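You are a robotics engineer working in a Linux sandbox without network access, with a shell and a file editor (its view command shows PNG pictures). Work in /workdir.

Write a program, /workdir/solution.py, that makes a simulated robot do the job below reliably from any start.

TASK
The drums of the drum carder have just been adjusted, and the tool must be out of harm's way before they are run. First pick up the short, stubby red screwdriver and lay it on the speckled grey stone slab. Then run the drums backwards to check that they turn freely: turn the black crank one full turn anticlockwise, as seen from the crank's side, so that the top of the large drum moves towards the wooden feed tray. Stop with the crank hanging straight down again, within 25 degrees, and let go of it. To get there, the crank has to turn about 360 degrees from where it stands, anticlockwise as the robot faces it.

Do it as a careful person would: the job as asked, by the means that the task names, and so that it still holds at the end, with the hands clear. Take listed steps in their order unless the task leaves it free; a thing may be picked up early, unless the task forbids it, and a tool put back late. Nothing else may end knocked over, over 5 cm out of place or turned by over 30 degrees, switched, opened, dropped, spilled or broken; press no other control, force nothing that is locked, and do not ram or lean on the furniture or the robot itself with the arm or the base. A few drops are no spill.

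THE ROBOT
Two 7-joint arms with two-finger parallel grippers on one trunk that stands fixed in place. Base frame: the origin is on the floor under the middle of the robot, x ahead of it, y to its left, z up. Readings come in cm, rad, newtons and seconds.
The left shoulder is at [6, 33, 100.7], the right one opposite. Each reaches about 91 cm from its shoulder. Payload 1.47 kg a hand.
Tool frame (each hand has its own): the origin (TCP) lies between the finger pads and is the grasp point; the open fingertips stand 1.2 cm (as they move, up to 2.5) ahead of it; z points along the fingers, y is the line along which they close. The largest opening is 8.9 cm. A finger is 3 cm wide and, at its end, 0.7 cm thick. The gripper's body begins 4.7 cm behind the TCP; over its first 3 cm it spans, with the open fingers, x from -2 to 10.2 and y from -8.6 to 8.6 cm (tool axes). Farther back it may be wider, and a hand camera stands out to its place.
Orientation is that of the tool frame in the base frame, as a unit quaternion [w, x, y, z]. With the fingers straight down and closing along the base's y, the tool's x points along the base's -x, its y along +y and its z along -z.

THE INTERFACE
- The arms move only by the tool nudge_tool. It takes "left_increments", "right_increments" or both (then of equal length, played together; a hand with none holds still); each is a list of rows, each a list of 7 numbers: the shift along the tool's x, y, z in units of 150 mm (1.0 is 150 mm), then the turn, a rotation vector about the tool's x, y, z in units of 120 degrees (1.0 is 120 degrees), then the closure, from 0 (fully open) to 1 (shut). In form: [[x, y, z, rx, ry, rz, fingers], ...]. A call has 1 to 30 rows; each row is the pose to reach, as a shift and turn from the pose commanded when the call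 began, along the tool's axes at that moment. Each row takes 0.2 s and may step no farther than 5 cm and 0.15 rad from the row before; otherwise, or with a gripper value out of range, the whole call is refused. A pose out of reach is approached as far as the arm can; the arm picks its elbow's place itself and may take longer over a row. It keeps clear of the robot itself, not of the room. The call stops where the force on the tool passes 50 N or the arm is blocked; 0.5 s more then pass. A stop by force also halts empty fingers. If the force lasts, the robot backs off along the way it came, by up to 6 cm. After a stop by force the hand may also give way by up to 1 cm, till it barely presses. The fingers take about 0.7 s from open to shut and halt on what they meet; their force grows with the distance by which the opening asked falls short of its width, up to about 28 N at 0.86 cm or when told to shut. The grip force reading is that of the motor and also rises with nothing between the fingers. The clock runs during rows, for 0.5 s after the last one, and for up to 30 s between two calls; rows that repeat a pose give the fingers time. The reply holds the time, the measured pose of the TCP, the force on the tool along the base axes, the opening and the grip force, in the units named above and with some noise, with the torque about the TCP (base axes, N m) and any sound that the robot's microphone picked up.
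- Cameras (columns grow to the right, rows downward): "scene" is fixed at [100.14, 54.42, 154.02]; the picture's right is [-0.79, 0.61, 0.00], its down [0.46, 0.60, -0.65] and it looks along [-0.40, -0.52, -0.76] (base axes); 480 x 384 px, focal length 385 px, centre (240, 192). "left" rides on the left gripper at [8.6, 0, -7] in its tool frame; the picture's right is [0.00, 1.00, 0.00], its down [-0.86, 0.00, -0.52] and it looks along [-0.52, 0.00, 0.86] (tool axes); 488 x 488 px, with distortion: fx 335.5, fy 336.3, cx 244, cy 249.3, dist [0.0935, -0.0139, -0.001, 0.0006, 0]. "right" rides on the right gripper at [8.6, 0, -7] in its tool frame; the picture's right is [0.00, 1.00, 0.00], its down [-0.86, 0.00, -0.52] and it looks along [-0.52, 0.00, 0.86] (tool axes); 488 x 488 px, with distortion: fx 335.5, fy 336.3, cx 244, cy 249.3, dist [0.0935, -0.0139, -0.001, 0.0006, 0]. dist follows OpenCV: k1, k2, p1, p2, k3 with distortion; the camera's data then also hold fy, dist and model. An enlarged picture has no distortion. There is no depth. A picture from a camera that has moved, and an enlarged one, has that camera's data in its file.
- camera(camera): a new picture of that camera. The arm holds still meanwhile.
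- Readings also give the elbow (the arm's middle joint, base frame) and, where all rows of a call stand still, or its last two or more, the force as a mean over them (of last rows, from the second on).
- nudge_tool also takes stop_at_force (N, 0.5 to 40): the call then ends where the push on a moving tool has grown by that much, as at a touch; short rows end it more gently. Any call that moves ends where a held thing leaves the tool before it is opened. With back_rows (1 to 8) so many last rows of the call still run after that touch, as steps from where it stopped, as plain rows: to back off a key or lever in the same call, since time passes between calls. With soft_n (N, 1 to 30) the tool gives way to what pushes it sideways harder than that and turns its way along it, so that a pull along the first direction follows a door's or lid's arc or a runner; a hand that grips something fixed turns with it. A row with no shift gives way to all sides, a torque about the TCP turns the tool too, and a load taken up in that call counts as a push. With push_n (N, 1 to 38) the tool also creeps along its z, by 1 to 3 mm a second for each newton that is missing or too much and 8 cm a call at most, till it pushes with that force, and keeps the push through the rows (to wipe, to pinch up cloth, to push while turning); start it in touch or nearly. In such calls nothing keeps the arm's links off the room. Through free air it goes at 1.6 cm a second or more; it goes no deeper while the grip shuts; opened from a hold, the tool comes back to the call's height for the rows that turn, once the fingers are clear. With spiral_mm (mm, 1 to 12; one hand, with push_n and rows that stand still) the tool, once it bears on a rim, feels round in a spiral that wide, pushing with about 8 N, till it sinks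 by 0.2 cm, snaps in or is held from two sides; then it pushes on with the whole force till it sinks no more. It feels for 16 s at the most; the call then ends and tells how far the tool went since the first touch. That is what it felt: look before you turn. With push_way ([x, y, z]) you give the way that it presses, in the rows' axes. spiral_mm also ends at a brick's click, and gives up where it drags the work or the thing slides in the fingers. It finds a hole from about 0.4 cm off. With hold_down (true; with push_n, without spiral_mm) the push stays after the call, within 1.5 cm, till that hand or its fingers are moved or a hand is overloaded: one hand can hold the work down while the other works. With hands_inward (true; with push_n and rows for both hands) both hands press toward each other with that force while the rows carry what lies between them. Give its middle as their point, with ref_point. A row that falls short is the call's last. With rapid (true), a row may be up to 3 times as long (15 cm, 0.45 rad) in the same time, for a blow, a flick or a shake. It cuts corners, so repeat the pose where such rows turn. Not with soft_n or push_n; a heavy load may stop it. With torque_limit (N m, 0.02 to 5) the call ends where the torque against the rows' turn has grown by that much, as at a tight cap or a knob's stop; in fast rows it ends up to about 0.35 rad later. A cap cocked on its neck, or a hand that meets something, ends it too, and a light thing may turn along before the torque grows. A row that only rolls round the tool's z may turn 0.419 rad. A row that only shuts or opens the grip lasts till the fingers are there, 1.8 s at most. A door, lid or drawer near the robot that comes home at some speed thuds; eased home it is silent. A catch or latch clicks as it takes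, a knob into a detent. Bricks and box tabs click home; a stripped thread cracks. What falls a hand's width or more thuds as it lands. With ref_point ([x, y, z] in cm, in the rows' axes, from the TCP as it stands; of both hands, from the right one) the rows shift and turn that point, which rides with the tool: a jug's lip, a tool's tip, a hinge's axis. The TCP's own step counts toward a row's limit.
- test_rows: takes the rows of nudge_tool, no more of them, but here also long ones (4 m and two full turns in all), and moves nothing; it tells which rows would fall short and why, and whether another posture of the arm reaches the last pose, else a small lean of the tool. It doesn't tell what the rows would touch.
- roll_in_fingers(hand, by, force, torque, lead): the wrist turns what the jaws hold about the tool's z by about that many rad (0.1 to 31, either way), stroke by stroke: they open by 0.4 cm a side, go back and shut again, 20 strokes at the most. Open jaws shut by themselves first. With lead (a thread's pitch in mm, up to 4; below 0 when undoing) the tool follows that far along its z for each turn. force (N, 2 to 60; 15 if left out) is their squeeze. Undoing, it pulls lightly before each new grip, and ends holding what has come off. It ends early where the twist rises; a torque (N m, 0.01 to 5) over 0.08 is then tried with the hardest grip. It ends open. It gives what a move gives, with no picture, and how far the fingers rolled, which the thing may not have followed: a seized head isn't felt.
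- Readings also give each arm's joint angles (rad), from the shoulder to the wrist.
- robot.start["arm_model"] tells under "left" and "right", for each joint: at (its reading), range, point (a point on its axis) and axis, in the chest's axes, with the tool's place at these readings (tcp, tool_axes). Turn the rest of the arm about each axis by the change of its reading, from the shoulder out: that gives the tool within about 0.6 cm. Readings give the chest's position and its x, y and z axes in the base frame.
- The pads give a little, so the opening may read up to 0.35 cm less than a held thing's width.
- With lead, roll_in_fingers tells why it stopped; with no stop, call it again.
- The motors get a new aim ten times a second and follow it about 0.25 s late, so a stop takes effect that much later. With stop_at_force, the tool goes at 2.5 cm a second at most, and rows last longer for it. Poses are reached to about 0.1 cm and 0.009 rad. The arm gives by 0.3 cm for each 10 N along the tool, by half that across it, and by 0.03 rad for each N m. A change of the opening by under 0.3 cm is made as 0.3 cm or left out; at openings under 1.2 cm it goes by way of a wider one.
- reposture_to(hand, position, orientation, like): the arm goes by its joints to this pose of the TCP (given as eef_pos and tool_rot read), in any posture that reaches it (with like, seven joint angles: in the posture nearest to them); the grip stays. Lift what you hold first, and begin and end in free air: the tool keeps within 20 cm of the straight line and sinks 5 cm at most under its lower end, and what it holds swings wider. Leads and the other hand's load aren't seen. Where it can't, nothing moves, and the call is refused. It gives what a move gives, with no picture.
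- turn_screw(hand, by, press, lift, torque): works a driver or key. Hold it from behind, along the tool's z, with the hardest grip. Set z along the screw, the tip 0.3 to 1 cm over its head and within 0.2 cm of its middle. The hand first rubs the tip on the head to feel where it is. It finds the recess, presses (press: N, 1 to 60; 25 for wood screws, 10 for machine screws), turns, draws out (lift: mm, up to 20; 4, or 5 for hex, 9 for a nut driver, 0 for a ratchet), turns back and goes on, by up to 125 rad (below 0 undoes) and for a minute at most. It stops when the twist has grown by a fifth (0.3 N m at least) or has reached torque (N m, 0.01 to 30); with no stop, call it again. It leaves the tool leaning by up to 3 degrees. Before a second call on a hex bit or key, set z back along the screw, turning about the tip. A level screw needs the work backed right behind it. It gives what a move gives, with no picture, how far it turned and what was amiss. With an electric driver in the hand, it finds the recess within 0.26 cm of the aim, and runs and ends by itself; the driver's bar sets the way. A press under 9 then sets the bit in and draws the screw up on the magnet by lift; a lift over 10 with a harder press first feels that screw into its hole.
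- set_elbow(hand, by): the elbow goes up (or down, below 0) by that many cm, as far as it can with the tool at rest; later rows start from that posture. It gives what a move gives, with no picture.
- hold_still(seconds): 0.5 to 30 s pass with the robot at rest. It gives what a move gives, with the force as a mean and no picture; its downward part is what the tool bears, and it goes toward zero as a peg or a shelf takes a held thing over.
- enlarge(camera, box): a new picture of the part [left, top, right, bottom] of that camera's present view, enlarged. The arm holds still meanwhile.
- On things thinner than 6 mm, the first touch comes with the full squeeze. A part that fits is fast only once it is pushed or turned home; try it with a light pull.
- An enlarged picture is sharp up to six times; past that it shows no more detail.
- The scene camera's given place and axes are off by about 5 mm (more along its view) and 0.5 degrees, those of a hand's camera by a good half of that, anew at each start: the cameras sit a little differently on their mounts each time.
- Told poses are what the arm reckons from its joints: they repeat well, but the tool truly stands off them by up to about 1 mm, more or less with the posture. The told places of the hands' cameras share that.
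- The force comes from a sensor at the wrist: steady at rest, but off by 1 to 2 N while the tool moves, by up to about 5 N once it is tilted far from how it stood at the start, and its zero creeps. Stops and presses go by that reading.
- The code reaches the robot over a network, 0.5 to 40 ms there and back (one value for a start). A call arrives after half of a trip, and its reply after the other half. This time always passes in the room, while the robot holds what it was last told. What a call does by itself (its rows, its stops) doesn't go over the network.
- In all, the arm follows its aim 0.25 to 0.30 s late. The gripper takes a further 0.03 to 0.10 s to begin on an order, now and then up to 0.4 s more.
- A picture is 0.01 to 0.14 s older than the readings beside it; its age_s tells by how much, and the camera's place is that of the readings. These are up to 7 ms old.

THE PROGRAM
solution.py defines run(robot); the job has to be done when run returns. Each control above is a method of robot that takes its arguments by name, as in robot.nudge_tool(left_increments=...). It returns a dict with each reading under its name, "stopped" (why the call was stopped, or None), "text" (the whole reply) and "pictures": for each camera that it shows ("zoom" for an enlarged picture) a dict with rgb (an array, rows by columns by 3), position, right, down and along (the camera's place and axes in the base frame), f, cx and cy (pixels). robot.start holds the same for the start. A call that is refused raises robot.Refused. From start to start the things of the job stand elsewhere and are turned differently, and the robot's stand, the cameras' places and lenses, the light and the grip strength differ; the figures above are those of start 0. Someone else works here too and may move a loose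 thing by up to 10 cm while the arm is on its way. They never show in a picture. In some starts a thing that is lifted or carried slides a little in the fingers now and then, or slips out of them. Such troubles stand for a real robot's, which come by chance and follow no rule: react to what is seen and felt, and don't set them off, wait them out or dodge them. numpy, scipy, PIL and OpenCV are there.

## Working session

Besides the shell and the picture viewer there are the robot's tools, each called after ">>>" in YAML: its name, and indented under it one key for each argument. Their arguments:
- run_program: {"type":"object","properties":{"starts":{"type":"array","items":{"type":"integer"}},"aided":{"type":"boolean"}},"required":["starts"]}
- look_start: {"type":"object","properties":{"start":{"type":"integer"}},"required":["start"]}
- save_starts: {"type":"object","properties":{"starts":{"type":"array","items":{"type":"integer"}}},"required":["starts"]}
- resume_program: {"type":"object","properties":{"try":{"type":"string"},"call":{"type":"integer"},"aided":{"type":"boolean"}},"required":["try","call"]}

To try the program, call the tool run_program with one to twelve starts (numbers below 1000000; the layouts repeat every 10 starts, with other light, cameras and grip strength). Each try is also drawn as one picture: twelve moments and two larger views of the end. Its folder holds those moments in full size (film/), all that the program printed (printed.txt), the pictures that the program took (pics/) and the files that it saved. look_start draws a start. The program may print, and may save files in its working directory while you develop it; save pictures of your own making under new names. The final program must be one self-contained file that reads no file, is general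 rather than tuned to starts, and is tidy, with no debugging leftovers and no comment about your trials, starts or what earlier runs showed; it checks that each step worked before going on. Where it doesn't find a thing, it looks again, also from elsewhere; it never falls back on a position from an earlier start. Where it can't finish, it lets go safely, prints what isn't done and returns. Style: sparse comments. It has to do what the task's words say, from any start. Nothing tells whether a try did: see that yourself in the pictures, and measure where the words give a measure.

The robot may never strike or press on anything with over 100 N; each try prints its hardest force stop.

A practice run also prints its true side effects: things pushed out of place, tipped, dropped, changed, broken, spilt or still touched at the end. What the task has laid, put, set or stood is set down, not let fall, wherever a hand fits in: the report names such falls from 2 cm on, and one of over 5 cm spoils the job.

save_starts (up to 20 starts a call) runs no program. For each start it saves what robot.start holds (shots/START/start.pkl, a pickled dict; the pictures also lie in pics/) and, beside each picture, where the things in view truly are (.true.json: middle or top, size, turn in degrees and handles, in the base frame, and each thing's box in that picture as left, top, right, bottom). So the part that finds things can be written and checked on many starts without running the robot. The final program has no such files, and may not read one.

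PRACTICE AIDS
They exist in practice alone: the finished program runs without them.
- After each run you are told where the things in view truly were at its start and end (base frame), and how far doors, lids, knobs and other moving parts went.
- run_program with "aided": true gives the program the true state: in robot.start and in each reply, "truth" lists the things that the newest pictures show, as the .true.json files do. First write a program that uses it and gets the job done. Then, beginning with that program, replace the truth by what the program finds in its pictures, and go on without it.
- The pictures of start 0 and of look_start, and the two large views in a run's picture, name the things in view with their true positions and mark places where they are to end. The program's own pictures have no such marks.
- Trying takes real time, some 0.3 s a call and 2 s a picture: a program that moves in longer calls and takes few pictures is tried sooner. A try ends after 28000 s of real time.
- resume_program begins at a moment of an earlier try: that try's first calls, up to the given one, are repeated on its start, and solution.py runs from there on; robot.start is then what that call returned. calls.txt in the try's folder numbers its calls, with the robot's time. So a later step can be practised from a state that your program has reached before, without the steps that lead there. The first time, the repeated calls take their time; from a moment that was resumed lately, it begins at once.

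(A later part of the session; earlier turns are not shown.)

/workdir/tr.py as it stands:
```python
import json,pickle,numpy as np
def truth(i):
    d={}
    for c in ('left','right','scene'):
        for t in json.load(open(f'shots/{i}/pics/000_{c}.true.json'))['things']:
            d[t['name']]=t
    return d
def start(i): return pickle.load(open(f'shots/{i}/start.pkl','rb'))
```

```bash
cd /workdir; python3 -c "
import pickle, numpy as np, cv2
from PIL import Image
rows=[]
for c in ('right','left'):
    ims=[]
    for i in (1,2,6,9):
        s=pickle.load(open(f'shots/{i}/start.pkl','rb'))
        im=s['pictures'][c]['rgb'].copy()
        cv2.putText(im,str(i)+c,(5,25),0,0.8,(255,255,0),2)
        ims.append(im)
    rows.append(np.hstack(ims))
Image.fromarray(np.vstack(rows)).save(f'v/hands.png')
"
python3 -c "
from tr import *
for i in range(20):
    s=start(i)
    print(i,s['left_joint angles'],s['right_joint angles'],s['left_tool_rot'],s['left_width'], s['pictures']['left']['f'], s['pictures']['left']['dist'],s['pictures']['left']['rgb'].shape,s['pictures']['scene']['rgb'].shape, 'dist' in s['pictures']['scene'], s['arm_model']['left']['point'][0])
"
```

```text
0 [1.25, -0.483, -0.721, 2.115, -0.316, 1.41, -2.501] [1.557, -0.548, -0.977, 2.028, -0.45, 1.454, -2.433] [0.0, 0.0, 1.0, 0.0] 8.88 335.5 [ 0.0935 -0.0139 -0.001   0.0006  0.    ] (488, 488, 3) (384, 480, 3) False [6.0, 33.0, 0.0]
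1 [1.648, -0.623, -0.892, 1.895, -0.473, 1.658, -2.327] [0.784, -0.244, -0.119, 1.855, -0.028, 1.531, -2.471] [0.0, 0.0, 1.0, -0.001] 8.87 335.5 [ 0.0935 -0.0139 -0.001   0.0006  0.    ] (488, 488, 3) (384, 480, 3) False [6.0, 33.0, 0.0]
2 [1.136, -0.459, -0.449, 2.086, -0.194, 1.477, -2.395] [1.147, -0.543, -0.443, 1.974, -0.225, 1.665, -2.403] [0.0, 0.0, 1.0, 0.0] 8.89 335.5 [ 0.0935 -0.0139 -0.001   0.0006  0.    ] (488, 488, 3) (384, 480, 3) False [6.0, 33.0, 0.0]
3 [0.848, -0.407, -0.23, 1.888, -0.091, 1.649, -2.513] [1.009, -0.384, -0.337, 1.944, -0.124, 1.562, -2.445] [0.0, 0.0, 1.0, 0.0] 8.88 335.5 [ 0.0935 -0.0139 -0.001   0.0006  0.    ] (488, 488, 3) (384, 480, 3) False [6.0, 33.0, 0.0]
4 [0.897, -0.307, -0.426, 2.014, -0.127, 1.41, -2.632] [1.639, -0.445, -0.97, 1.955, -0.367, 1.459, -2.381] [0.0, 0.0, 1.0, 0.0] 8.88 335.5 [ 0.0935 -0.0139 -0.001   0.0006  0.    ] (488, 488, 3) (384, 480, 3) False [6.0, 33.0, 0.0]
5 [1.632, -0.443, -0.983, 2.014, -0.374, 1.395, -2.377] [1.487, -0.846, -0.761, 2.061, -0.55, 1.737, -2.318] [0.002, 0.001, 1.0, -0.001] 8.88 335.5 [ 0.0935 -0.0139 -0.001   0.0006  0.    ] (488, 488, 3) (384, 480, 3) False [6.0, 33.0, 0.0]
6 [0.857, -0.297, -0.204, 1.815, -0.059, 1.618, -2.484] [1.557, -0.709, -0.845, 2.021, -0.51, 1.63, -2.325] [0.0, 0.0, 1.0, 0.0] 8.88 335.5 [ 0.0935 -0.0139 -0.001   0.0006  0.    ] (488, 488, 3) (384, 480, 3) False [6.0, 33.0, 0.0]
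7 [0.843, -0.279, -0.178, 1.993, -0.049, 1.426, -2.463] [1.066, -0.525, -0.403, 2.086, -0.199, 1.546, -2.424] [0.0, 0.0, 1.0, 0.0] 8.89 335.5 [ 0.0935 -0.0139 -0.001   0.0006  0.    ] (488, 488, 3) (384, 480, 3) False [6.0, 33.0, 0.0]
8 [1.321, -0.705, -0.518, 1.983, -0.335, 1.784, -2.304] [1.632, -0.471, -0.969, 1.991, -0.386, 1.442, -2.372] [0.0, 0.0, 1.0, 0.0] 8.89 335.5 [ 0.0935 -0.0139 -0.001   0.0006  0.    ] (488, 488, 3) (384, 480, 3) False [6.0, 33.0, 0.0]
9 [0.909, -0.361, -0.26, 1.881, -0.091, 1.609, -2.48] [1.068, -0.456, -0.386, 1.915, -0.168, 1.653, -2.438] [0.0, 0.0, 1.0, 0.0] 8.87 335.5 [ 0.0935 -0.0139 -0.001   0.0006  0.    ] (488, 488, 3) (384, 480, 3) False [6.0, 33.0, 0.0]
10 [0.997, -0.316, -0.316, 2.028, -0.098, 1.415, -2.429] [1.066, -0.48, -0.405, 2.11, -0.183, 1.478, -2.421] [0.0, -0.001, 1.0, 0.0] 8.88 335.5 [ 0.0935 -0.0139 -0.001   0.0006  0.    ] (488, 488, 3) (384, 480, 3) False [6.0, 33.0, 0.0]
11 [0.691, -0.513, -0.335, 2.025, -0.162, 1.606, -2.751] [1.637, -0.456, -0.969, 1.969, -0.374, 1.452, -2.375] [0.0, 0.0, 1.0, 0.0] 8.87 335.5 [ 0.0935 -0.0139 -0.001   0.0006  0.    ] (488, 488, 3) (384, 480, 3) False [6.0, 33.0, 0.0]
12 [0.859, -0.298, -0.202, 1.836, -0.059, 1.599, -2.48] [1.475, -0.84, -0.75, 2.049, -0.541, 1.747, -2.327] [0.0, 0.001, 1.0, 0.0] 8.88 335.5 [ 0.0935 -0.0139 -0.001   0.0006  0.    ] (488, 488, 3) (384, 480, 3) False [6.0, 33.0, 0.0]
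13 [0.86, -0.387, -0.23, 1.974, -0.084, 1.546, -2.492] [1.061, -0.572, -0.407, 2.108, -0.215, 1.569, -2.426] [-0.001, 0.0, 1.0, -0.001] 8.89 335.5 [ 0.0935 -0.0139 -0.001   0.0006  0.    ] (488, 488, 3) (384, 480, 3) False [6.0, 33.0, 0.0]
14 [0.684, -0.422, -0.115, 1.972, -0.047, 1.588, -2.564] [1.025, -0.386, -0.347, 1.899, -0.129, 1.607, -2.445] [0.0, 0.0, 1.0, 0.0] 8.88 335.5 [ 0.0935 -0.0139 -0.001   0.0006  0.    ] (488, 488, 3) (384, 480, 3) False [6.0, 33.0, 0.0]
15 [0.995, -0.234, -0.487, 1.995, -0.112, 1.354, -2.597] [1.11, -0.614, -0.623, 2.161, -0.344, 1.503, -2.539] [0.0, 0.0, 1.0, 0.0] 8.89 335.5 [ 0.0935 -0.0139 -0.001   0.0006  0.    ] (488, 488, 3) (384, 480, 3) False [6.0, 33.0, 0.0]
16 [1.642, -0.424, -0.991, 1.991, -0.358, 1.403, -2.384] [1.44, -0.764, -0.855, 2.035, -0.552, 1.653, -2.447] [0.0, 0.0, 1.0, 0.0] 8.88 335.5 [ 0.0935 -0.0139 -0.001   0.0006  0.    ] (488, 488, 3) (384, 480, 3) False [6.0, 33.0, 0.0]
17 [0.768, -0.248, -0.099, 1.963, -0.024, 1.426, -2.468] [1.517, -0.784, -0.794, 2.04, -0.534, 1.693, -2.321] [0.0, 0.0, 1.0, 0.0] 8.88 335.5 [ 0.0935 -0.0139 -0.001   0.0006  0.    ] (488, 488, 3) (384, 480, 3) False [6.0, 33.0, 0.0]
18 [0.834, -0.461, -0.234, 1.991, -0.103, 1.6, -2.52] [1.0, -0.4, -0.339, 2.079, -0.131, 1.443, -2.44] [0.0, 0.0, 1.0, 0.0] 8.9 335.5 [ 0.0935 -0.0139 -0.001   0.0006  0.    ] (488, 488, 3) (384, 480, 3) False [6.0, 33.0, 0.0]
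19 [1.593, -0.757, -0.909, 2.136, -0.572, 1.538, -2.278] [1.614, -0.503, -0.944, 1.986, -0.403, 1.475, -2.367] [0.0, 0.0, 1.0, 0.0] 8.87 335.5 [ 0.0935 -0.0139 -0.001   0.0006  0.    ] (488, 488, 3) (384, 480, 3) False [6.0, 33.0, 0.0]
```

View /workdir/v/hands.png

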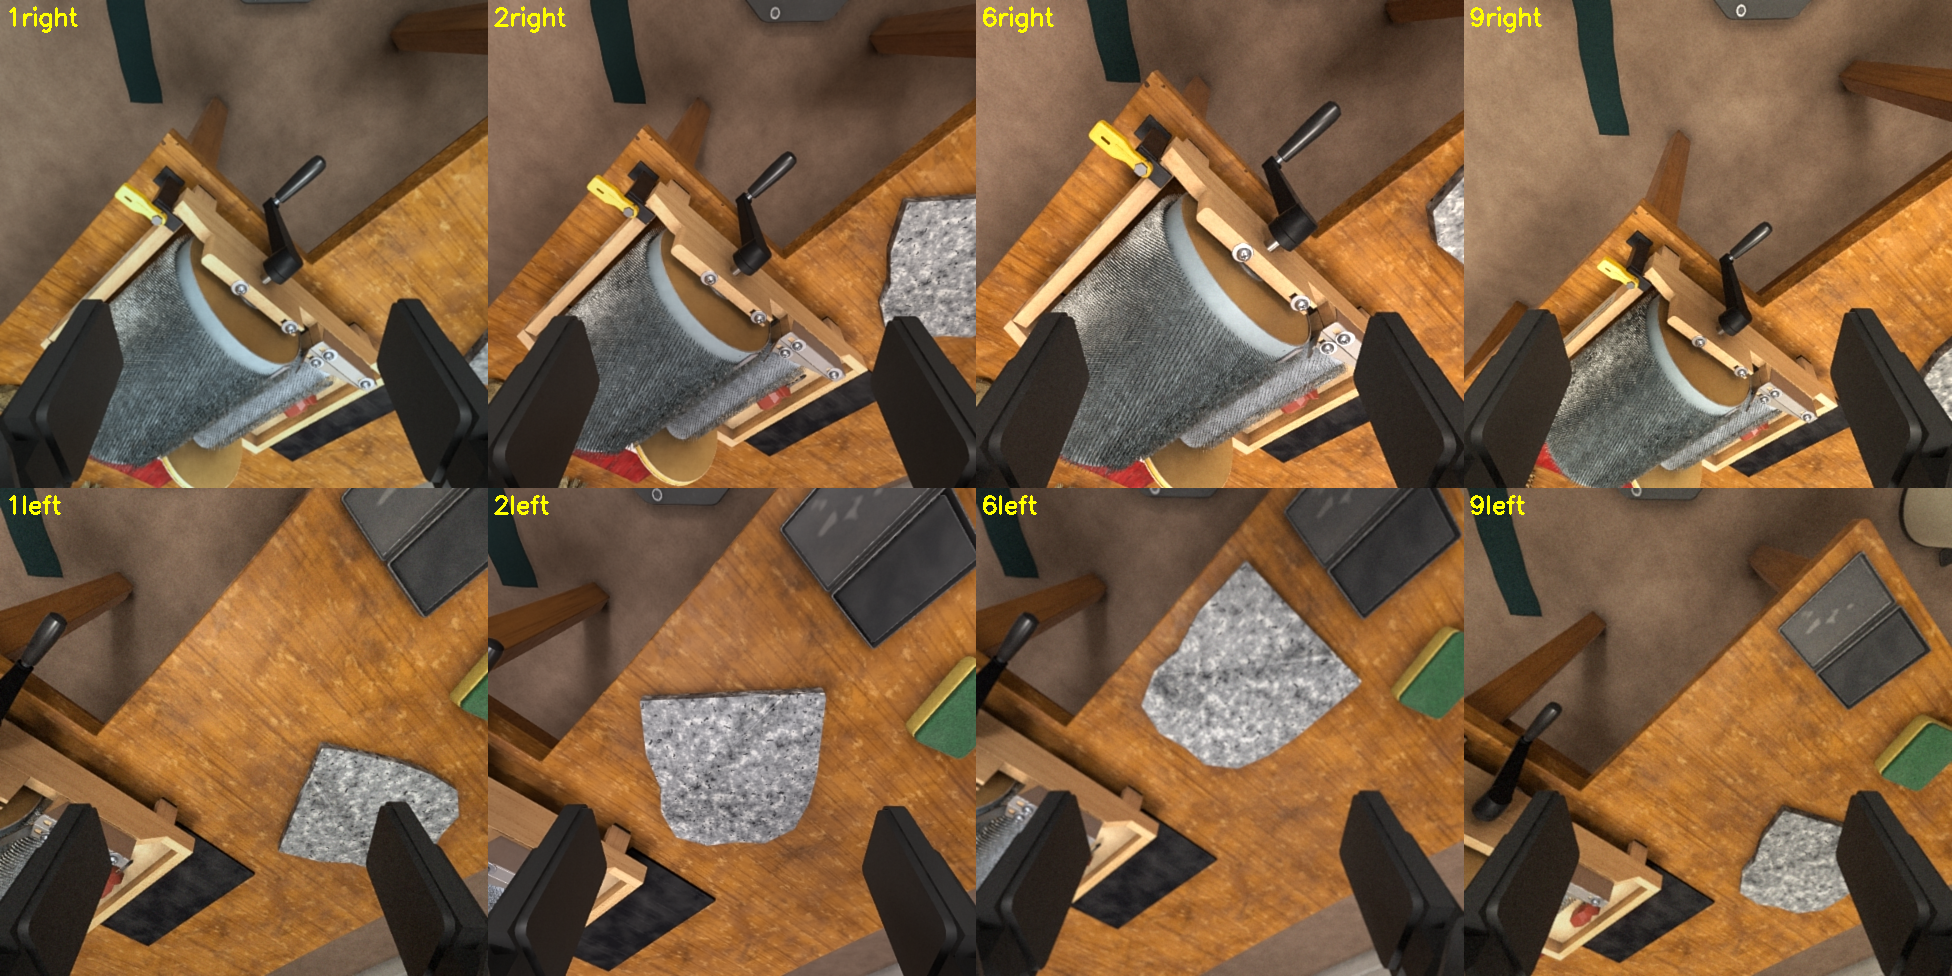

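```bash
cd /workdir; cat > kin.py <<'E'
import numpy as np
from scipy.spatial.transform import Rotation as Rot
from scipy.optimize import least_squares
class Arm:
    def __init__(s,start,hand):
        m=start['arm_model'][hand]
        s.at=np.array(m['at']); s.rng=np.array(m['range'])
        C=np.array(start['chest axes']).T; c=np.array(start['chest position'])
        s.pt=np.array(m['point'])@C.T+c; s.ax=np.array(m['axis'])@C.T
        s.ax/=np.linalg.norm(s.ax,axis=1)[:,None]
        s.tcp=C@m['tcp']+c; s.R=C@np.array(m['tool_axes']).T
    def fk(s,q,full=False):
        R=np.eye(3); t=np.zeros(3); P=[];A=[]
        for p,a,d in zip(s.pt,s.ax,np.array(q)-s.at):
            P.append(R@p+t); A.append(R@a)
            Q=Rot.from_rotvec(a*d).as_matrix()
            t=t+R@(p-Q@p); R=R@Q
        if full: return R@s.tcp+t,R@s.R,np.array(P),np.array(A)
        return R@s.tcp+t,R@s.R
    def ik(s,p,R,q0,it=80):
        q=np.array(q0,float)
        for _ in range(it):
            t,T,P,A=s.fk(q,True)
            e=np.r_[p-t,20*Rot.from_matrix(R@T.T).as_rotvec()]
            if np.linalg.norm(e)<0.01: break
            J=np.vstack([np.cross(A,t-P).T,20*A.T])
            dq=J.T@np.linalg.solve(J@J.T+0.5*np.eye(6),e)
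            dq*=min(1,0.3/np.abs(dq).max())
            q=np.clip(q+dq,s.rng[:,0],s.rng[:,1])
        return q,np.linalg.norm(e)
def frame(z,y):
    z=np.array(z,float);z/=np.linalg.norm(z);y=np.array(y,float);y=y-z*(y@z);y/=np.linalg.norm(y)
    return np.column_stack([np.cross(y,z),y,z])
E
cat > t1.py <<'E'
from tr import *; from kin import *
np.set_printoptions(precision=2,suppress=True,linewidth=160)
a=np.array([1,-1,0])/2**.5;b=np.array([1,1,0])/2**.5;Z=np.array([0,0,1.])
for i in (0,1,2,3,9):
    s=start(i);d=truth(i);p=np.array(d['stubby screwdriver']['centre'])+2*a
    A=Arm(s,'left');B=Arm(s,'right')
    print(i,p)
    for tilt in (0,15,25,35,45,55,65):
        t=np.radians(tilt)
        R=frame(a*np.sin(t)-Z*np.cos(t),b)
        q,e=A.ik(p,R,A.at,200)
        q2,e2=B.ik(p,R,B.at,200)
        R=frame(np.array([1,0,0])*np.sin(t)-Z*np.cos(t),b)
        q3,e3=B.ik(p,R,B.at,200)
        print('  tilt',tilt,'L',q,round(e,2),'R',round(e2,2),'Rx',round(e3,2))
E
python3 t1.py
```

```text
0 [ 81.71 -11.31  85.9 ]
  tilt 0 L [ 0.52  1.37  0.06  0.23 -0.05  1.44 -3.05] 15.23 R 27.08 Rx 27.08
  tilt 15 L [ 0.48  1.35  0.16  0.34 -0.09  1.13 -3.05] 11.03 R 37.73 Rx 39.94
  tilt 25 L [ 0.46  1.32  0.2   0.45 -0.08  0.92 -3.05] 9.48 R 22.76 Rx 0.01
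  tilt 35 L [ 0.43  1.47  0.5   0.26 -0.34  0.84 -3.05] 7.45 R 0.9 Rx 0.01
  tilt 45 L [ 0.35  1.49  0.76  0.38 -0.58  0.61 -3.05] 6.36 R 0.0 Rx 0.01
  tilt 55 L [ 0.14  1.67  1.53  0.62 -1.56  0.51 -3.05] 2.63 R 0.0 Rx 0.01
  tilt 65 L [ 0.1   1.72  1.46  0.68 -1.57  0.25 -3.05] 1.9 R 0.0 Rx 0.0
1 [78.21 -0.71 85.9 ]
  tilt 0 L [ 3.05 -1.26 -2.18  0.58 -0.91  1.53 -3.05] 35.92 R 5.64 Rx 5.64
  tilt 15 L [ 3.05 -1.47 -1.55  0.46 -1.51  1.41 -3.05] 7.92 R 4.27 Rx 1.39
  tilt 25 L [ 3.05 -1.51 -1.53  0.79 -1.55  1.2  -3.05] 4.74 R 3.66 Rx 0.0
  tilt 35 L [ 2.92 -1.45 -1.73  1.08 -1.43  0.87 -3.05] 0.37 R 2.73 Rx 0.0
  tilt 45 L [ 2.9  -1.26 -2.11  1.25 -1.14  0.41 -3.05] 0.01 R 2.3 Rx 0.0
  tilt 55 L [ 2.88 -1.26 -2.21  1.31 -1.22  0.12 -2.95] 0.0 R 1.85 Rx 0.0
  tilt 65 L [ 3.05 -1.24 -2.58  1.05 -1.79 -0.28 -2.13] 1.04 R 1.73 Rx 0.0
2 [ 74.61 -11.31  85.9 ]
  tilt 0 L [ 0.57  1.43  0.05  0.12 -0.03  1.45 -3.05] 9.21 R 0.15 Rx 0.15
  tilt 15 L [ 0.54  1.4   0.23  0.21 -0.18  1.26 -3.05] 6.36 R 0.0 Rx 0.0
  tilt 25 L [ 0.34  1.46  1.35  0.42 -1.3   1.14 -3.05] 2.57 R 0.0 Rx 0.0
  tilt 35 L [ 0.14  1.2   0.81  0.99 -0.85  0.62 -3.05] 0.01 R 0.0 Rx 0.0
  tilt 45 L [ 0.16  1.09  0.59  1.2  -0.69  0.24 -3.05] 0.01 R 0.0 Rx 0.0
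  tilt 55 L [ 0.2   1.08  0.46  1.3  -0.62 -0.08 -3.05] 0.01 R 0.0 Rx 0.0
  tilt 65 L [ 0.24  1.13  0.36  1.32 -0.57 -0.35 -3.05] 0.0 R 0.0 Rx 0.0
3 [81.71 -4.21 85.9 ]
  tilt 0 L [ 0.43  1.2   0.1   0.53 -0.09  1.34 -3.05] 13.62 R 7.94 Rx 7.94
  tilt 15 L [ 0.4   1.3   0.17  0.42 -0.06  1.1  -3.05] 10.31 R 5.63 Rx 2.5
  tilt 25 L [ 0.34  1.41  0.51  0.3  -0.38  1.05 -3.05] 8.14 R 4.86 Rx 0.01
  tilt 35 L [ 0.18  1.57  1.65  0.44 -1.53  1.   -3.05] 5.69 R 3.66 Rx 0.0
  tilt 45 L [-0.08  1.6   1.54  0.86 -1.56  0.74 -3.05] 2.09 R 3.15 Rx 0.0
  tilt 55 L [-0.16  1.59  1.38  0.98 -1.53  0.44 -3.05] 0.63 R 2.49 Rx 0.0
  tilt 65 L [-0.15  1.55  1.14  0.99 -1.39  0.09 -3.05] 0.01 R 2.46 Rx 0.0
9 [85.21 -7.71 85.9 ]
  tilt 0 L [ 0.46  1.26  0.06  0.45 -0.03  1.29 -3.05] 16.18 R 9.16 Rx 9.16
  tilt 15 L [ 0.39  1.23  0.19  0.56 -0.11  1.05 -3.05] 12.9 R 6.75 Rx 4.72
  tilt 25 L [ 0.35  1.26  0.3   0.58 -0.17  0.87 -3.05] 11.14 R 6.17 Rx 1.71
  tilt 35 L [ 0.35  1.45  0.46  0.32 -0.26  0.81 -3.05] 9.92 R 5.23 Rx 0.0
  tilt 45 L [ 0.3   1.53  0.77  0.32 -0.5   0.64 -3.05] 9.05 R 4.24 Rx 0.0
  tilt 55 L [ 0.28  1.61  1.09  0.34 -0.75  0.46 -3.05] 9.67 R 3.7 Rx 0.0
  tilt 65 L [ 0.22  1.79  1.84  0.41 -1.5   0.38 -3.05] 10.67 R 3.17 Rx 0.0
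```

```bash
cd /workdir; cat > lib0.py <<'E'
import numpy as np, cv2, pickle
from scipy.spatial.transform import Rotation as Rot
UP=np.array([0,0,1.])
def unit(v):
    v=np.array(v,float); return v/np.linalg.norm(v)
def frame(z,y):
    z=unit(z); y=np.array(y,float); y=unit(y-z*(y@z))
    return np.column_stack([np.cross(y,z),y,z])
def quat(R):
    x,y,z,w=Rot.from_matrix(R).as_quat(); return [w,x,y,z]
class Bot:
    def __init__(s,robot):
        s.r=robot; s.last=robot.start; s.grip={'left':0.,'right':0.}; s.n=0
    def pose(s,h):
        w,x,y,z=s.last[h+'_tool_rot']
        return np.array(s.last[h+'_eef_pos']),Rot.from_quat([x,y,z,w]).as_matrix()
    def go(s,h,p=None,R=None,grip=None,step=4.0,turn=0.13,hold=0,**kw):
        p0,R0=s.pose(h)
        p=p0 if p is None else np.array(p,float); R=R0 if R is None else R
        if grip is not None: s.grip[h]=grip
        d=R0.T@(p-p0); w=Rot.from_matrix(R0.T@R).as_rotvec()
        n=max(1,int(np.ceil(max(np.linalg.norm(d)/step,np.linalg.norm(w)/turn))))
        rows=[list(np.r_[d*k/n/15,w*k/n/np.radians(120),s.grip[h]]) for k in range(1,n+1)]
        rows+=[rows[-1]]*hold
        s.last=s.r.nudge_tool(**{h+'_increments':[[float(v) for v in r] for r in rows]},**kw)
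        pp,RR=s.pose(h)
        print('go',h,np.round(p,1),'err',np.round(np.linalg.norm(pp-p),2),np.round(Rot.from_matrix(RR.T@R).magnitude(),3),s.last['stopped'],s.last[h+'_joint angles'],s.last[h+'_width'],s.last[h+'_force'],s.last['clock'])
        return s.last
    def rep(s,h,p,R,like=None):
        kw={} if like is None else {'like':[float(v) for v in like]}
        s.last=s.r.reposture_to(hand=h,position=[float(v) for v in p],orientation=[float(v) for v in quat(R)],**kw)
        print('rep',h,s.last[h+'_eef_pos'],s.last[h+'_joint angles'],s.last['stopped'],s.last['clock'])
    def snap(s,cam,name,box=None):
        o=s.r.camera(camera=cam) if box is None else s.r.enlarge(camera=cam,box=[int(v) for v in box])
        pic=o['pictures'][cam if box is None else 'zoom']
        pickle.dump({'pic':pic,'last':{k:v for k,v in s.last.items() if k not in('pictures',)},'truth':o.get('truth')},open(name+'.pkl','wb'))
        return pic
def proj(c,P):
    d=np.array(P)-c['position']; z=d@c['along']
    return np.array([c['cx']+c['f']*(d@c['right'])/z,c['cy']+c['f']*(d@c['down'])/z]).T
E
cat lib0.py > solution.py; cat >> solution.py <<'E'
def run(robot):
    B=Bot(robot); sc=robot.start['pictures']['scene']
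    a=unit([1,-1,0]);b=unit([1,1,0])
    o=robot.camera(camera='scene'); print(o['text']); print(o.keys())
    for nm,P,r in (('tray',[80.3,-9.9,86],50),('carder',[68,-20,88],100),('crank',[52,-15,86],45)):
        u=proj(sc,P); B.snap('scene','z_'+nm,[u[0]-r,u[1]-r,u[0]+r,u[1]+r])
    p=np.array([55,22,100.])
    v=sc['position']-p; v[2]=0; v=unit(v)
    R=frame(-UP,np.cross(UP,v))
    B.go('left',p,R)
    print(B.last['text']); print(B.last['pictures'].keys())
    vv=unit(sc['position']-(p+[0,0,8]))
    R=frame(-(UP-vv*(UP@vv)),np.cross(UP,v))
    B.go('left',p,R)
    for g in (0,0.4,0.55,0.7):
        B.go('left',grip=g,hold=3)
        u=proj(sc,p-R[:,2]*6); r=70
        B.snap('scene','g_%d'%(g*100),[u[0]-r,max(0,u[1]-r),u[0]+r,u[1]+r])
    R2=R@Rot.from_rotvec([0,0,np.pi/2]).as_matrix()
    B.go('left',p,R2,grip=0.5)
    r=90
    B.snap('scene','g_side',[u[0]-r,max(0,u[1]-r),u[0]+r,u[1]+r])
E
```

```text
(no output)
```

>>> run_program:
  starts: [0]
  aided: true

```text
start 0: the program ran to its end; ended at 13 s after 16 calls; force stops 0; side effects: none; picture: runs/002_start0/film.png
truly, at the start (base frame, cm): stubby screwdriver middle [80.3, -9.9, 85.9], turned 135.0 degrees; granite slab middle [72.4, 27.5, 80.8], turned 11.0 degrees; crank middle [52.3, -15.7, 87.0], turned to 0.0 degrees (shut 0.0, open 360.0); crank side rear block screw middle [53.8, -20.1, 93.2], turned to -0.0 degrees (shut 0.0, open 360.0); crank side bearing block middle [55.1, -18.7, 91.1], slid to -0.08 (shut -0.2, open 0.4); yellow hold-down lever middle [46.6, -29.7, 88.8], turned to 0.0 degrees (shut 0.0, open 90.0); hold-down jaw middle [48.6, -27.7, 87.9], slid to -0.01 (shut -0.1, open 0.2); crank side front block screw middle [59.0, -14.9, 93.2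], turned to -0.0 degrees (shut 0.0, open 360.0); rear cap screw middle [63.5, -10.3, 92.9], turned to -0.0 degrees (shut 0.0, open 360.0); fibre guard middle [64.8, -11.4, 92.9], slid to 0.0 (shut 0.0, open 0.8); fibre guard screw middle [64.8, -11.5, 92.8], turned to -0.0 degrees (shut 0.0, open 360.0); large drum middle [64.7, -27.5, 90.0], turned to 0.0 degrees (shut 0.0, open 360.0); ink pad middle [36.1, 26.9, 80.8], turned 135.0 degrees; crank grip middle [47.5, -12.9, 79.8], turned to 0.0 degrees (shut 0.0, open 360.0); sponge middle [51.6, 38.9, 81.6]; drum carder middle [70.8, -21.8, 87.7], turned 135.0 degrees
truly, at the end (base frame, cm): stubby screwdriver middle [80.3, -9.9, 85.9], turned 135.0 degrees; granite slab middle [72.4, 27.5, 80.8], turned 11.0 degrees; crank middle [52.3, -15.7, 87.0], turned to 0.0 degrees (shut 0.0, open 360.0); crank side rear block screw middle [53.8, -20.1, 93.2], turned to -0.0 degrees (shut 0.0, open 360.0); crank side bearing block middle [55.1, -18.7, 91.1], slid to -0.08 (shut -0.2, open 0.4); yellow hold-down lever middle [46.6, -29.7, 88.8], turned to 0.0 degrees (shut 0.0, open 90.0); hold-down jaw middle [48.6, -27.7, 87.9], slid to -0.01 (shut -0.1, open 0.2); crank side front block screw middle [59.0, -14.9, 93.2], turned to -0.0 degrees (shut 0.0, open 360.0); rear cap screw middle [63.5, -10.3, 92.9], turned to -0.0 degrees (shut 0.0, open 360.0); sponge middle [51.6, 38.9, 81.6]; fibre guard middle [64.8, -11.4, 92.9], slid to 0.0 (shut 0.0, open 0.8); fibre guard screw middle [64.8, -11.5, 92.8], turned to -0.0 degrees (shut 0.0, open 360.0); large drum middle [64.7, -27.5, 90.0], turned to 0.0 degrees (shut 0.0, open 360.0); ink pad middle [36.1, 26.9, 80.8], turned 135.0 degrees; crank grip middle [47.5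, -12.9, 79.8], turned to 0.0 degrees (shut 0.0, open 360.0); drum carder middle [70.8, -21.8, 87.7], turned 135.0 degrees
truly, parts that move: crank turns from 0 (shut) to 360 (open) degrees: 0 at the start, 0 to 0 on the way, 0 at the end; crank side rear block screw turns from 0 (shut) to 360 (open) degrees: -0 at the start, -0 to -0 on the way, -0 at the end; crank side bearing block slides from -2 (shut) to 4 (open) mm: -0.8 at the start, -0.8 to -0.8 on the way, -0.8 at the end; yellow hold-down lever turns from 0 (shut) to 90 (open) degrees: 0 at the start, 0 to 0 on the way, 0 at the end; hold-down jaw slides from -1 (shut) to 2 (open) mm: -0.1 at the start, -0.1 to -0.1 on the way, -0.1 at the end; crank side front block screw turns from 0 (shut) to 360 (open) degrees: -0 at the start, -0 to -0 on the way, -0 at the end; rear cap screw turns from 0 (shut) to 360 (open) degrees: -0 at the start, -0 to -0 on the way, -0 at the end; fibre guard slides from 0 (shut) to 8 (open) mm: 0 at the start, 0 to 0 on the way, 0 at the end
taken
dict_keys(['stopped', 'text', 'taken', 'truth', 'pictures'])
go left [ 55.  22. 100.] err 0.1 0.005 None [1.145, 0.166, -0.991, 1.827, 0.148, 1.229, -2.405] 8.88 [-0.1, 0.2, 0.4] 1.7
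clock: 1.7
left_eef_pos: [55.09, 22.05, 100.02]
left_tool_rot: [-0.002, -0.308, 0.951, 0.0]
left_force: [-0.1, 0.2, 0.4]
left_moment: [-0.01, -0.03, -0.01]
left_width: 8.88
left_gripper_force: 0.0
left_joint angles: [1.145, 0.166, -0.991, 1.827, 0.148, 1.229, -2.405]
left_elbow: [13.19, 27.8, 129.12]
right_eef_pos: [44.53, -20.74, 105.51]
right_tool_rot: [0.0, 0.0, 1.0, 0.0]
right_force: [-0.1, 0.0, -0.2]
right_moment: [-0.01, 0.0, -0.01]
right_width: 8.88
right_gripper_force: 0.0
right_joint angles: [1.557, -0.548, -0.977, 2.028, -0.45, 1.454, -2.433]
right_elbow: [10.19, -45.81, 127.2]
left joints allow a turn about the tool's z of: [0.698, -6.109]
chest position: [-0.0, -0.01, 100.71]
chest axes: [[1.0, 0.0, 0.0], [0.0, 1.0, 0.0], [0.0, 0.0, 1.0]]
dict_keys([])
go left [ 55.  22. 100.] err 0.04 0.006 None [1.216, -0.178, -0.757, 2.241, -0.976, 0.908, -1.489] 8.88 [-0.7, -0.6, 0.9] 3.5
go left [ 55.  22. 100.] err 0.03 0.002 None [1.216, -0.178, -0.757, 2.239, -0.974, 0.908, -1.491] 8.88 [-0.4, -0.4, 0.9] 4.9
go left [ 55.  22. 100.] err 0.0 0.0 None [1.216, -0.178, -0.757, 2.239, -0.974, 0.908, -1.491] 5.28 [-0.4, -0.7, 0.7] 6.8
go left [ 55.  22. 100.] err 0.0 0.0 None [1.216, -0.178, -0.757, 2.239, -0.974, 0.908, -1.491] 4.0 [-0.6, -0.7, 1.0] 8.4
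go left [ 55.  22. 100.] err 0.0 0.0 None [1.216, -0.178, -0.757, 2.239, -0.974, 0.908, -1.491] 2.68 [-0.4, -0.4, 0.8] 10.1
go left [ 55.  22. 100.] err 0.05 0.006 None [1.374, -0.204, -0.894, 2.234, -1.018, 0.948, -3.033] 4.39 [-0.3, -0.5, 0.9] 13.3
```

```bash
cd /workdir; ls runs/002_start0 runs/002_start0/pics; cat runs/002_start0/calls.txt; head -30 runs/002_start0/printed.txt; python3 -c "
import pickle, numpy as np, cv2
from PIL import Image
d='runs/002_start0/'
L=lambda n:pickle.load(open(d+n+'.pkl','rb'))['pic']
for n in ('z_tray','z_carder','z_crank','g_0','g_side'): print(n,{k:(v if k!='rgb' else v.shape) for k,v in L(n).items()})
"
```

```text
runs/002_start0:
calls.txt
film
film.png
g_0.pkl
g_40.pkl
g_55.pkl
g_70.pkl
g_side.pkl
pics
printed.txt
solution.py
z_carder.pkl
z_crank.pkl
z_tray.pkl

runs/002_start0/pics:
000_left.json
000_left.png
000_right.json
000_right.png
000_scene.json
000_scene.png
001_scene.json
001_scene.png
002_zoom.json
002_zoom.png
003_zoom.json
003_zoom.png
004_zoom.json
004_zoom.png
008_zoom.json
008_zoom.png
011_zoom.json
011_zoom.png
013_zoom.json
013_zoom.png
015_zoom.json
015_zoom.png
018_zoom.json
018_zoom.png
1 0.0 s camera
2 0.1 s enlarge
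3 0.1 s enlarge
4 0.1 s enlarge
5 1.7 s nudge_tool
6 3.5 s nudge_tool
7 4.9 s nudge_tool
8 5.0 s enlarge
9 6.8 s nudge_tool
10 6.8 s enlarge
11 8.4 s nudge_tool
12 8.4 s enlarge
13 10.1 s nudge_tool
14 10.1 s enlarge
15 13.3 s nudge_tool
16 13.3 s enlarge
taken
dict_keys(['stopped', 'text', 'taken', 'truth', 'pictures'])
go left [ 55.  22. 100.] err 0.1 0.005 None [1.145, 0.166, -0.991, 1.827, 0.148, 1.229, -2.405] 8.88 [-0.1, 0.2, 0.4] 1.7
clock: 1.7
left_eef_pos: [55.09, 22.05, 100.02]
left_tool_rot: [-0.002, -0.308, 0.951, 0.0]
left_force: [-0.1, 0.2, 0.4]
left_moment: [-0.01, -0.03, -0.01]
left_width: 8.88
left_gripper_force: 0.0
left_joint angles: [1.145, 0.166, -0.991, 1.827, 0.148, 1.229, -2.405]
left_elbow: [13.19, 27.8, 129.12]
right_eef_pos: [44.53, -20.74, 105.51]
right_tool_rot: [0.0, 0.0, 1.0, 0.0]
right_force: [-0.1, 0.0, -0.2]
right_moment: [-0.01, 0.0, -0.01]
right_width: 8.88
right_gripper_force: 0.0
right_joint angles: [1.557, -0.548, -0.977, 2.028, -0.45, 1.454, -2.433]
right_elbow: [10.19, -45.81, 127.2]
left joints allow a turn about the tool's z of: [0.698, -6.109]
chest position: [-0.0, -0.01, 100.71]
chest axes: [[1.0, 0.0, 0.0], [0.0, 1.0, 0.0], [0.0, 0.0, 1.0]]
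dict_keys([])
go left [ 55.  22. 100.] err 0.04 0.006 None [1.216, -0.178, -0.757, 2.241, -0.976, 0.908, -1.489] 8.88 [-0.7, -0.6, 0.9] 3.5
go left [ 55.  22. 100.] err 0.03 0.002 None [1.216, -0.178, -0.757, 2.239, -0.974, 0.908, -1.491] 8.88 [-0.4, -0.4, 0.9] 4.9
go left [ 55.  22. 100.] err 0.0 0.0 None [1.216, -0.178, -0.757, 2.239, -0.974, 0.908, -1.491] 5.28 [-0.4, -0.7, 0.7] 6.8
go left [ 55.  22. 100.] err 0.0 0.0 None [1.216, -0.178, -0.757, 2.239, -0.974, 0.908, -1.491] 4.0 [-0.6, -0.7, 1.0] 8.4
go left [ 55.  22. 100.] err 0.0 0.0 None [1.216, -0.178, -0.757, 2.239, -0.974, 0.908, -1.491] 2.68 [-0.4, -0.4, 0.8] 10.1
go left [ 55.  22. 100.] err 0.05 0.006 None [1.374, -0.204, -0.894, 2.234, -1.018, 0.948, -3.033] 4.39 [-0.3, -0.5, 0.9] 13.3
z_tray {'position': array([100.14,  54.42, 154.02]), 'right': array([-0.7909,  0.612 ,  0.    ]), 'down': array([ 0.4636,  0.5991, -0.6528]), 'along': array([-0.3995, -0.5162, -0.7576]), 'f': 1476.9, 'cx': 620.2, 'cy': 245.8, 'age_s': 0.033, 'rgb': (384, 480, 3)}
z_carder {'position': array([100.14,  54.42, 154.02]), 'right': array([-0.7909,  0.612 ,  0.    ]), 'down': array([ 0.4636,  0.5991, -0.6528]), 'along': array([-0.3995, -0.5162, -0.7576]), 'f': 738.4, 'cx': 387.8, 'cy': 313.0, 'age_s': 0.039, 'rgb': (384, 480, 3)}
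z_crank {'position': array([100.14,  54.42, 154.02]), 'right': array([-0.7909,  0.612 ,  0.    ]), 'down': array([ 0.4636,  0.5991, -0.6528]), 'along': array([-0.3995, -0.5162, -0.7576]), 'f': 1641.0, 'cx': 308.3, 'cy': 494.9, 'age_s': 0.036, 'rgb': (384, 480, 3)}
g_0 {'position': array([100.14,  54.42, 154.02]), 'right': array([-0.7909,  0.612 ,  0.    ]), 'down': array([ 0.4636,  0.5991, -0.6528]), 'along': array([-0.3995, -0.5162, -0.7576]), 'f': 1054.9, 'cx': 1.4, 'cy': 348.3, 'age_s': 0.041, 'rgb': (384, 480, 3)}
g_side {'position': array([100.14,  54.42, 154.02]), 'right': array([-0.7909,  0.612 ,  0.    ]), 'down': array([ 0.4636,  0.5991, -0.6528]), 'along': array([-0.3995, -0.5162, -0.7576]), 'f': 820.5, 'cx': 54.4, 'cy': 313.6, 'age_s': 0.028, 'rgb': (384, 480, 3)}
```

```bash
cd /workdir; cat > vis.py <<'E'
import pickle, numpy as np, cv2, json, glob
from PIL import Image
from scipy.spatial.transform import Rotation as Rot
def proj(c,P):
    d=np.atleast_2d(np.array(P,float))-np.array(c['position']); z=d@np.array(c['along'])
    x=(d@np.array(c['right']))/z; y=(d@np.array(c['down']))/z
    if 'dist' in c:
        k1,k2,p1,p2,k3=c['dist']; r2=x*x+y*y; g=1+k1*r2+k2*r2*r2+k3*r2**3
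        x,y=x*g+2*p1*x*y+p2*(r2+2*x*x),y*g+p1*(r2+2*y*y)+2*p2*x*y
    return np.column_stack([c['cx']+c['f']*x,c['cy']+c.get('fy',c['f'])*y])
def rectify(c,o,u,v,ur,vr,s=20,grid=1):
    U,V=np.meshgrid(np.arange(ur[0],ur[1],1/s),np.arange(vr[0],vr[1],1/s))
    P=np.array(o)+U[...,None]*np.array(u)+V[...,None]*np.array(v)
    m=proj(c,P.reshape(-1,3)).reshape(U.shape+(2,)).astype(np.float32)-0.5
    im=cv2.remap(c['rgb'],m[...,0],m[...,1],cv2.INTER_CUBIC)
    if grid:
        ov=im.copy()
        for k in range(int(np.ceil(ur[0])),int(ur[1])+1):
            if k%grid: continue
            x=int((k-ur[0])*s); cv2.line(ov,(x,0),(x,im.shape[0]),(0,255,0) if k%5 else (0,255,255),1)
        for k in range(int(np.ceil(vr[0])),int(vr[1])+1):
            if k%grid: continue
            y=int((k-vr[0])*s); cv2.line(ov,(0,y),(im.shape[1],y),(0,255,0) if k%5 else (0,255,255),1)
        im=cv2.addWeighted(im,0.75,ov,0.25,0)
        for k in range(int(np.ceil(ur[0])),int(ur[1])+1):
            if k%5==0: cv2.putText(im,str(k),(int((k-ur[0])*s)+2,12),0,0.45,(0,255,255),1)
        for k in range(int(np.ceil(vr[0])),int(vr[1])+1):
            if k%5==0: cv2.putText(im,str(k),(2,int((k-vr[0])*s)-2),0,0.45,(0,255,255),1)
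    return im
def tile(ims,cols,name,scale=1):
    h=max(i.shape[0] for i in ims);w=max(i.shape[1] for i in ims)
    rows=(len(ims)+cols-1)//cols
    out=np.zeros((rows*h,cols*w,3),np.uint8)
    for k,i in enumerate(ims):
        if i.ndim==2: i=np.dstack([i]*3)
        out[k//cols*h:k//cols*h+i.shape[0],k%cols*w:k%cols*w+i.shape[1]]=i
    if scale!=1: out=cv2.resize(out,None,fx=scale,fy=scale,interpolation=cv2.INTER_CUBIC if scale>1 else cv2.INTER_AREA)
    Image.fromarray(out).save(name)
def load(f): return pickle.load(open(f,'rb'))
def pose(l,h):
    w,x,y,z=l[h+'_tool_rot']; return np.array(l[h+'_eef_pos']),Rot.from_quat([x,y,z,w]).as_matrix()
def loadpic(png):
    c=json.load(open(png[:-4]+'.json')); c={k:(np.array(v) if isinstance(v,list) else v) for k,v in c.items()}
    c['rgb']=np.array(Image.open(png).convert('RGB')); return c
E
python3 -c "
from vis import *
d='runs/002_start0/'
tile([load(d+n+'.pkl')['pic']['rgb'] for n in ('z_tray','z_carder','z_crank')],3,'v/z.png',1.35)
ims=[]
for n in ('g_0','g_40','g_55','g_side'):
    o=load(d+n+'.pkl');p,R=pose(o['last'],'left')
    ims.append(rectify(o['pic'],p,R[:,0] if n=='g_side' else R[:,1],R[:,2],(-12,14),(-22,4),25))
tile(ims,2,'v/g.png')
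"
```

```text
(no output)
```

View /workdir/v/z.png

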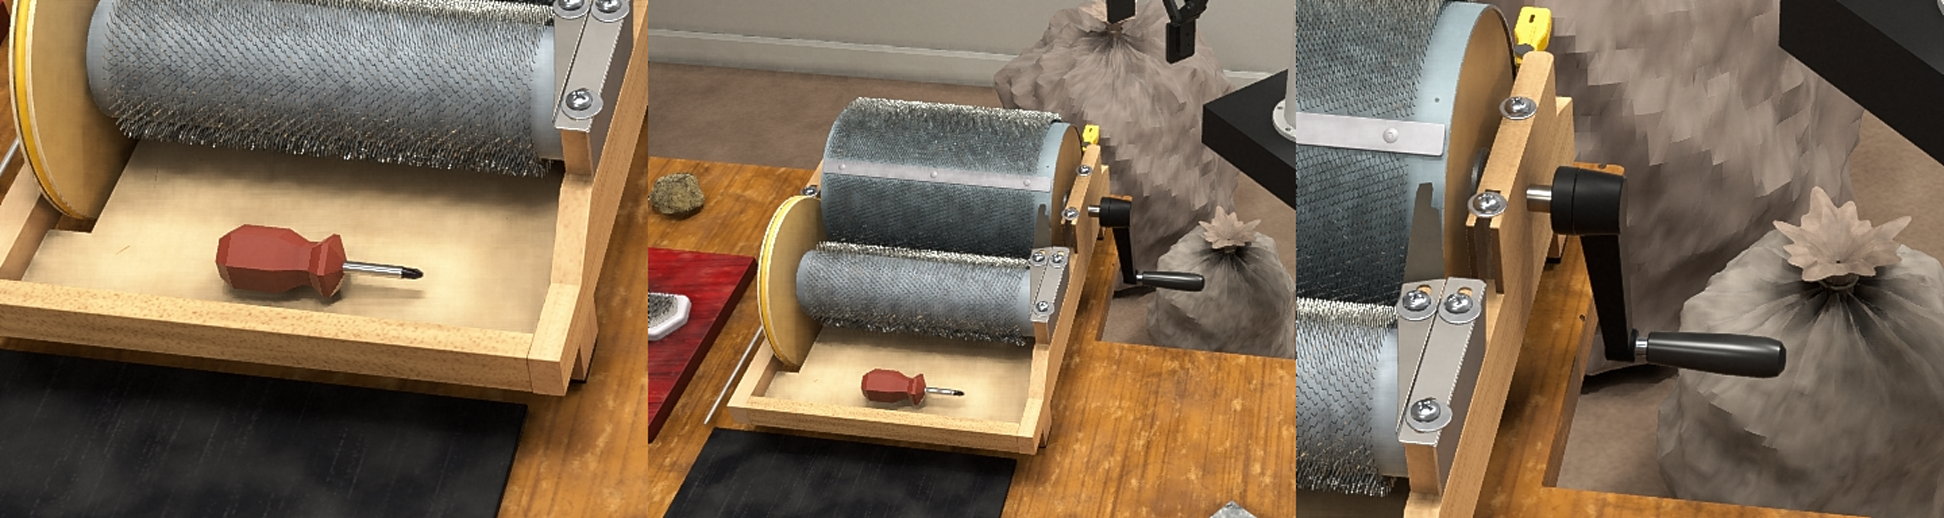

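View /workdir/v/g.png

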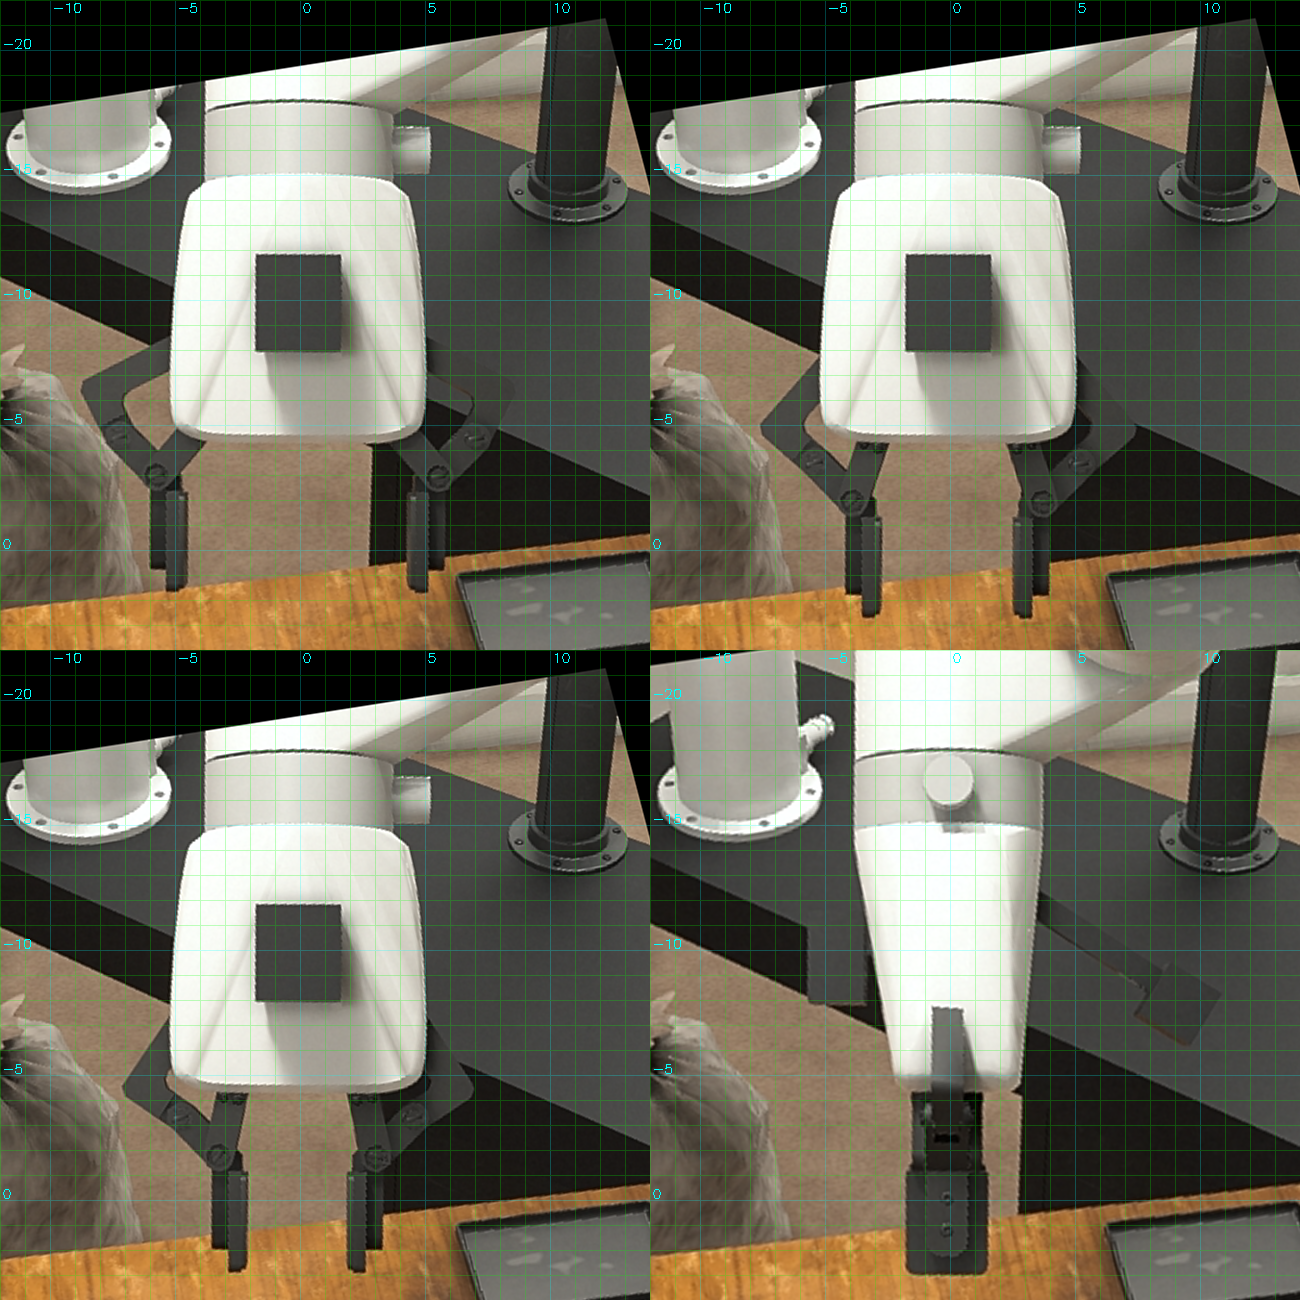

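```bash
cd /workdir; cat lib0.py > solution.py; cat >> solution.py <<'E'
def run(robot):
    B=Bot(robot)
    a=unit([1,-1,0]);b=unit([1,1,0]); O=np.array([45.9,-15.6,0])
    W=lambda x,y,z:O+a*x+b*y+UP*z
    def tl(t,lean=0):
        t=np.radians(t); return Rot.from_rotvec(a*np.radians(lean)).as_matrix()@frame(a*np.sin(t)-UP*np.cos(t),-b)
    B.go('right',[30,-45,115])
    B.go('left',[45,20,115],frame(-UP,[-1,0.3,0]))
    B.go('left',[45,20,115],tl(20))
    B.go('left',W(8,24,108),tl(31)); B.snap('left','L1')
    B.go('left',W(10,24,98),tl(31)); B.snap('left','L2')
    B.go('left',W(6,30,100),tl(31,20)); B.snap('left','L3')
    B.go('left',W(-5,24,100),tl(60)); B.snap('left','L4')
    B.go('left',W(-12,20,97),tl(85)); B.snap('left','L5')
    B.go('left',W(-18,10,97),tl(85)); B.snap('left','L6')
    B.go('left',W(-18,0,95),tl(85)); B.snap('left','L7')
    B.go('left',W(-10,0,105),tl(31)); B.snap('left','L8')
    B.go('left',W(-8,0,92),tl(31)); B.snap('left','L9')
E
```

```text
(no output)
```

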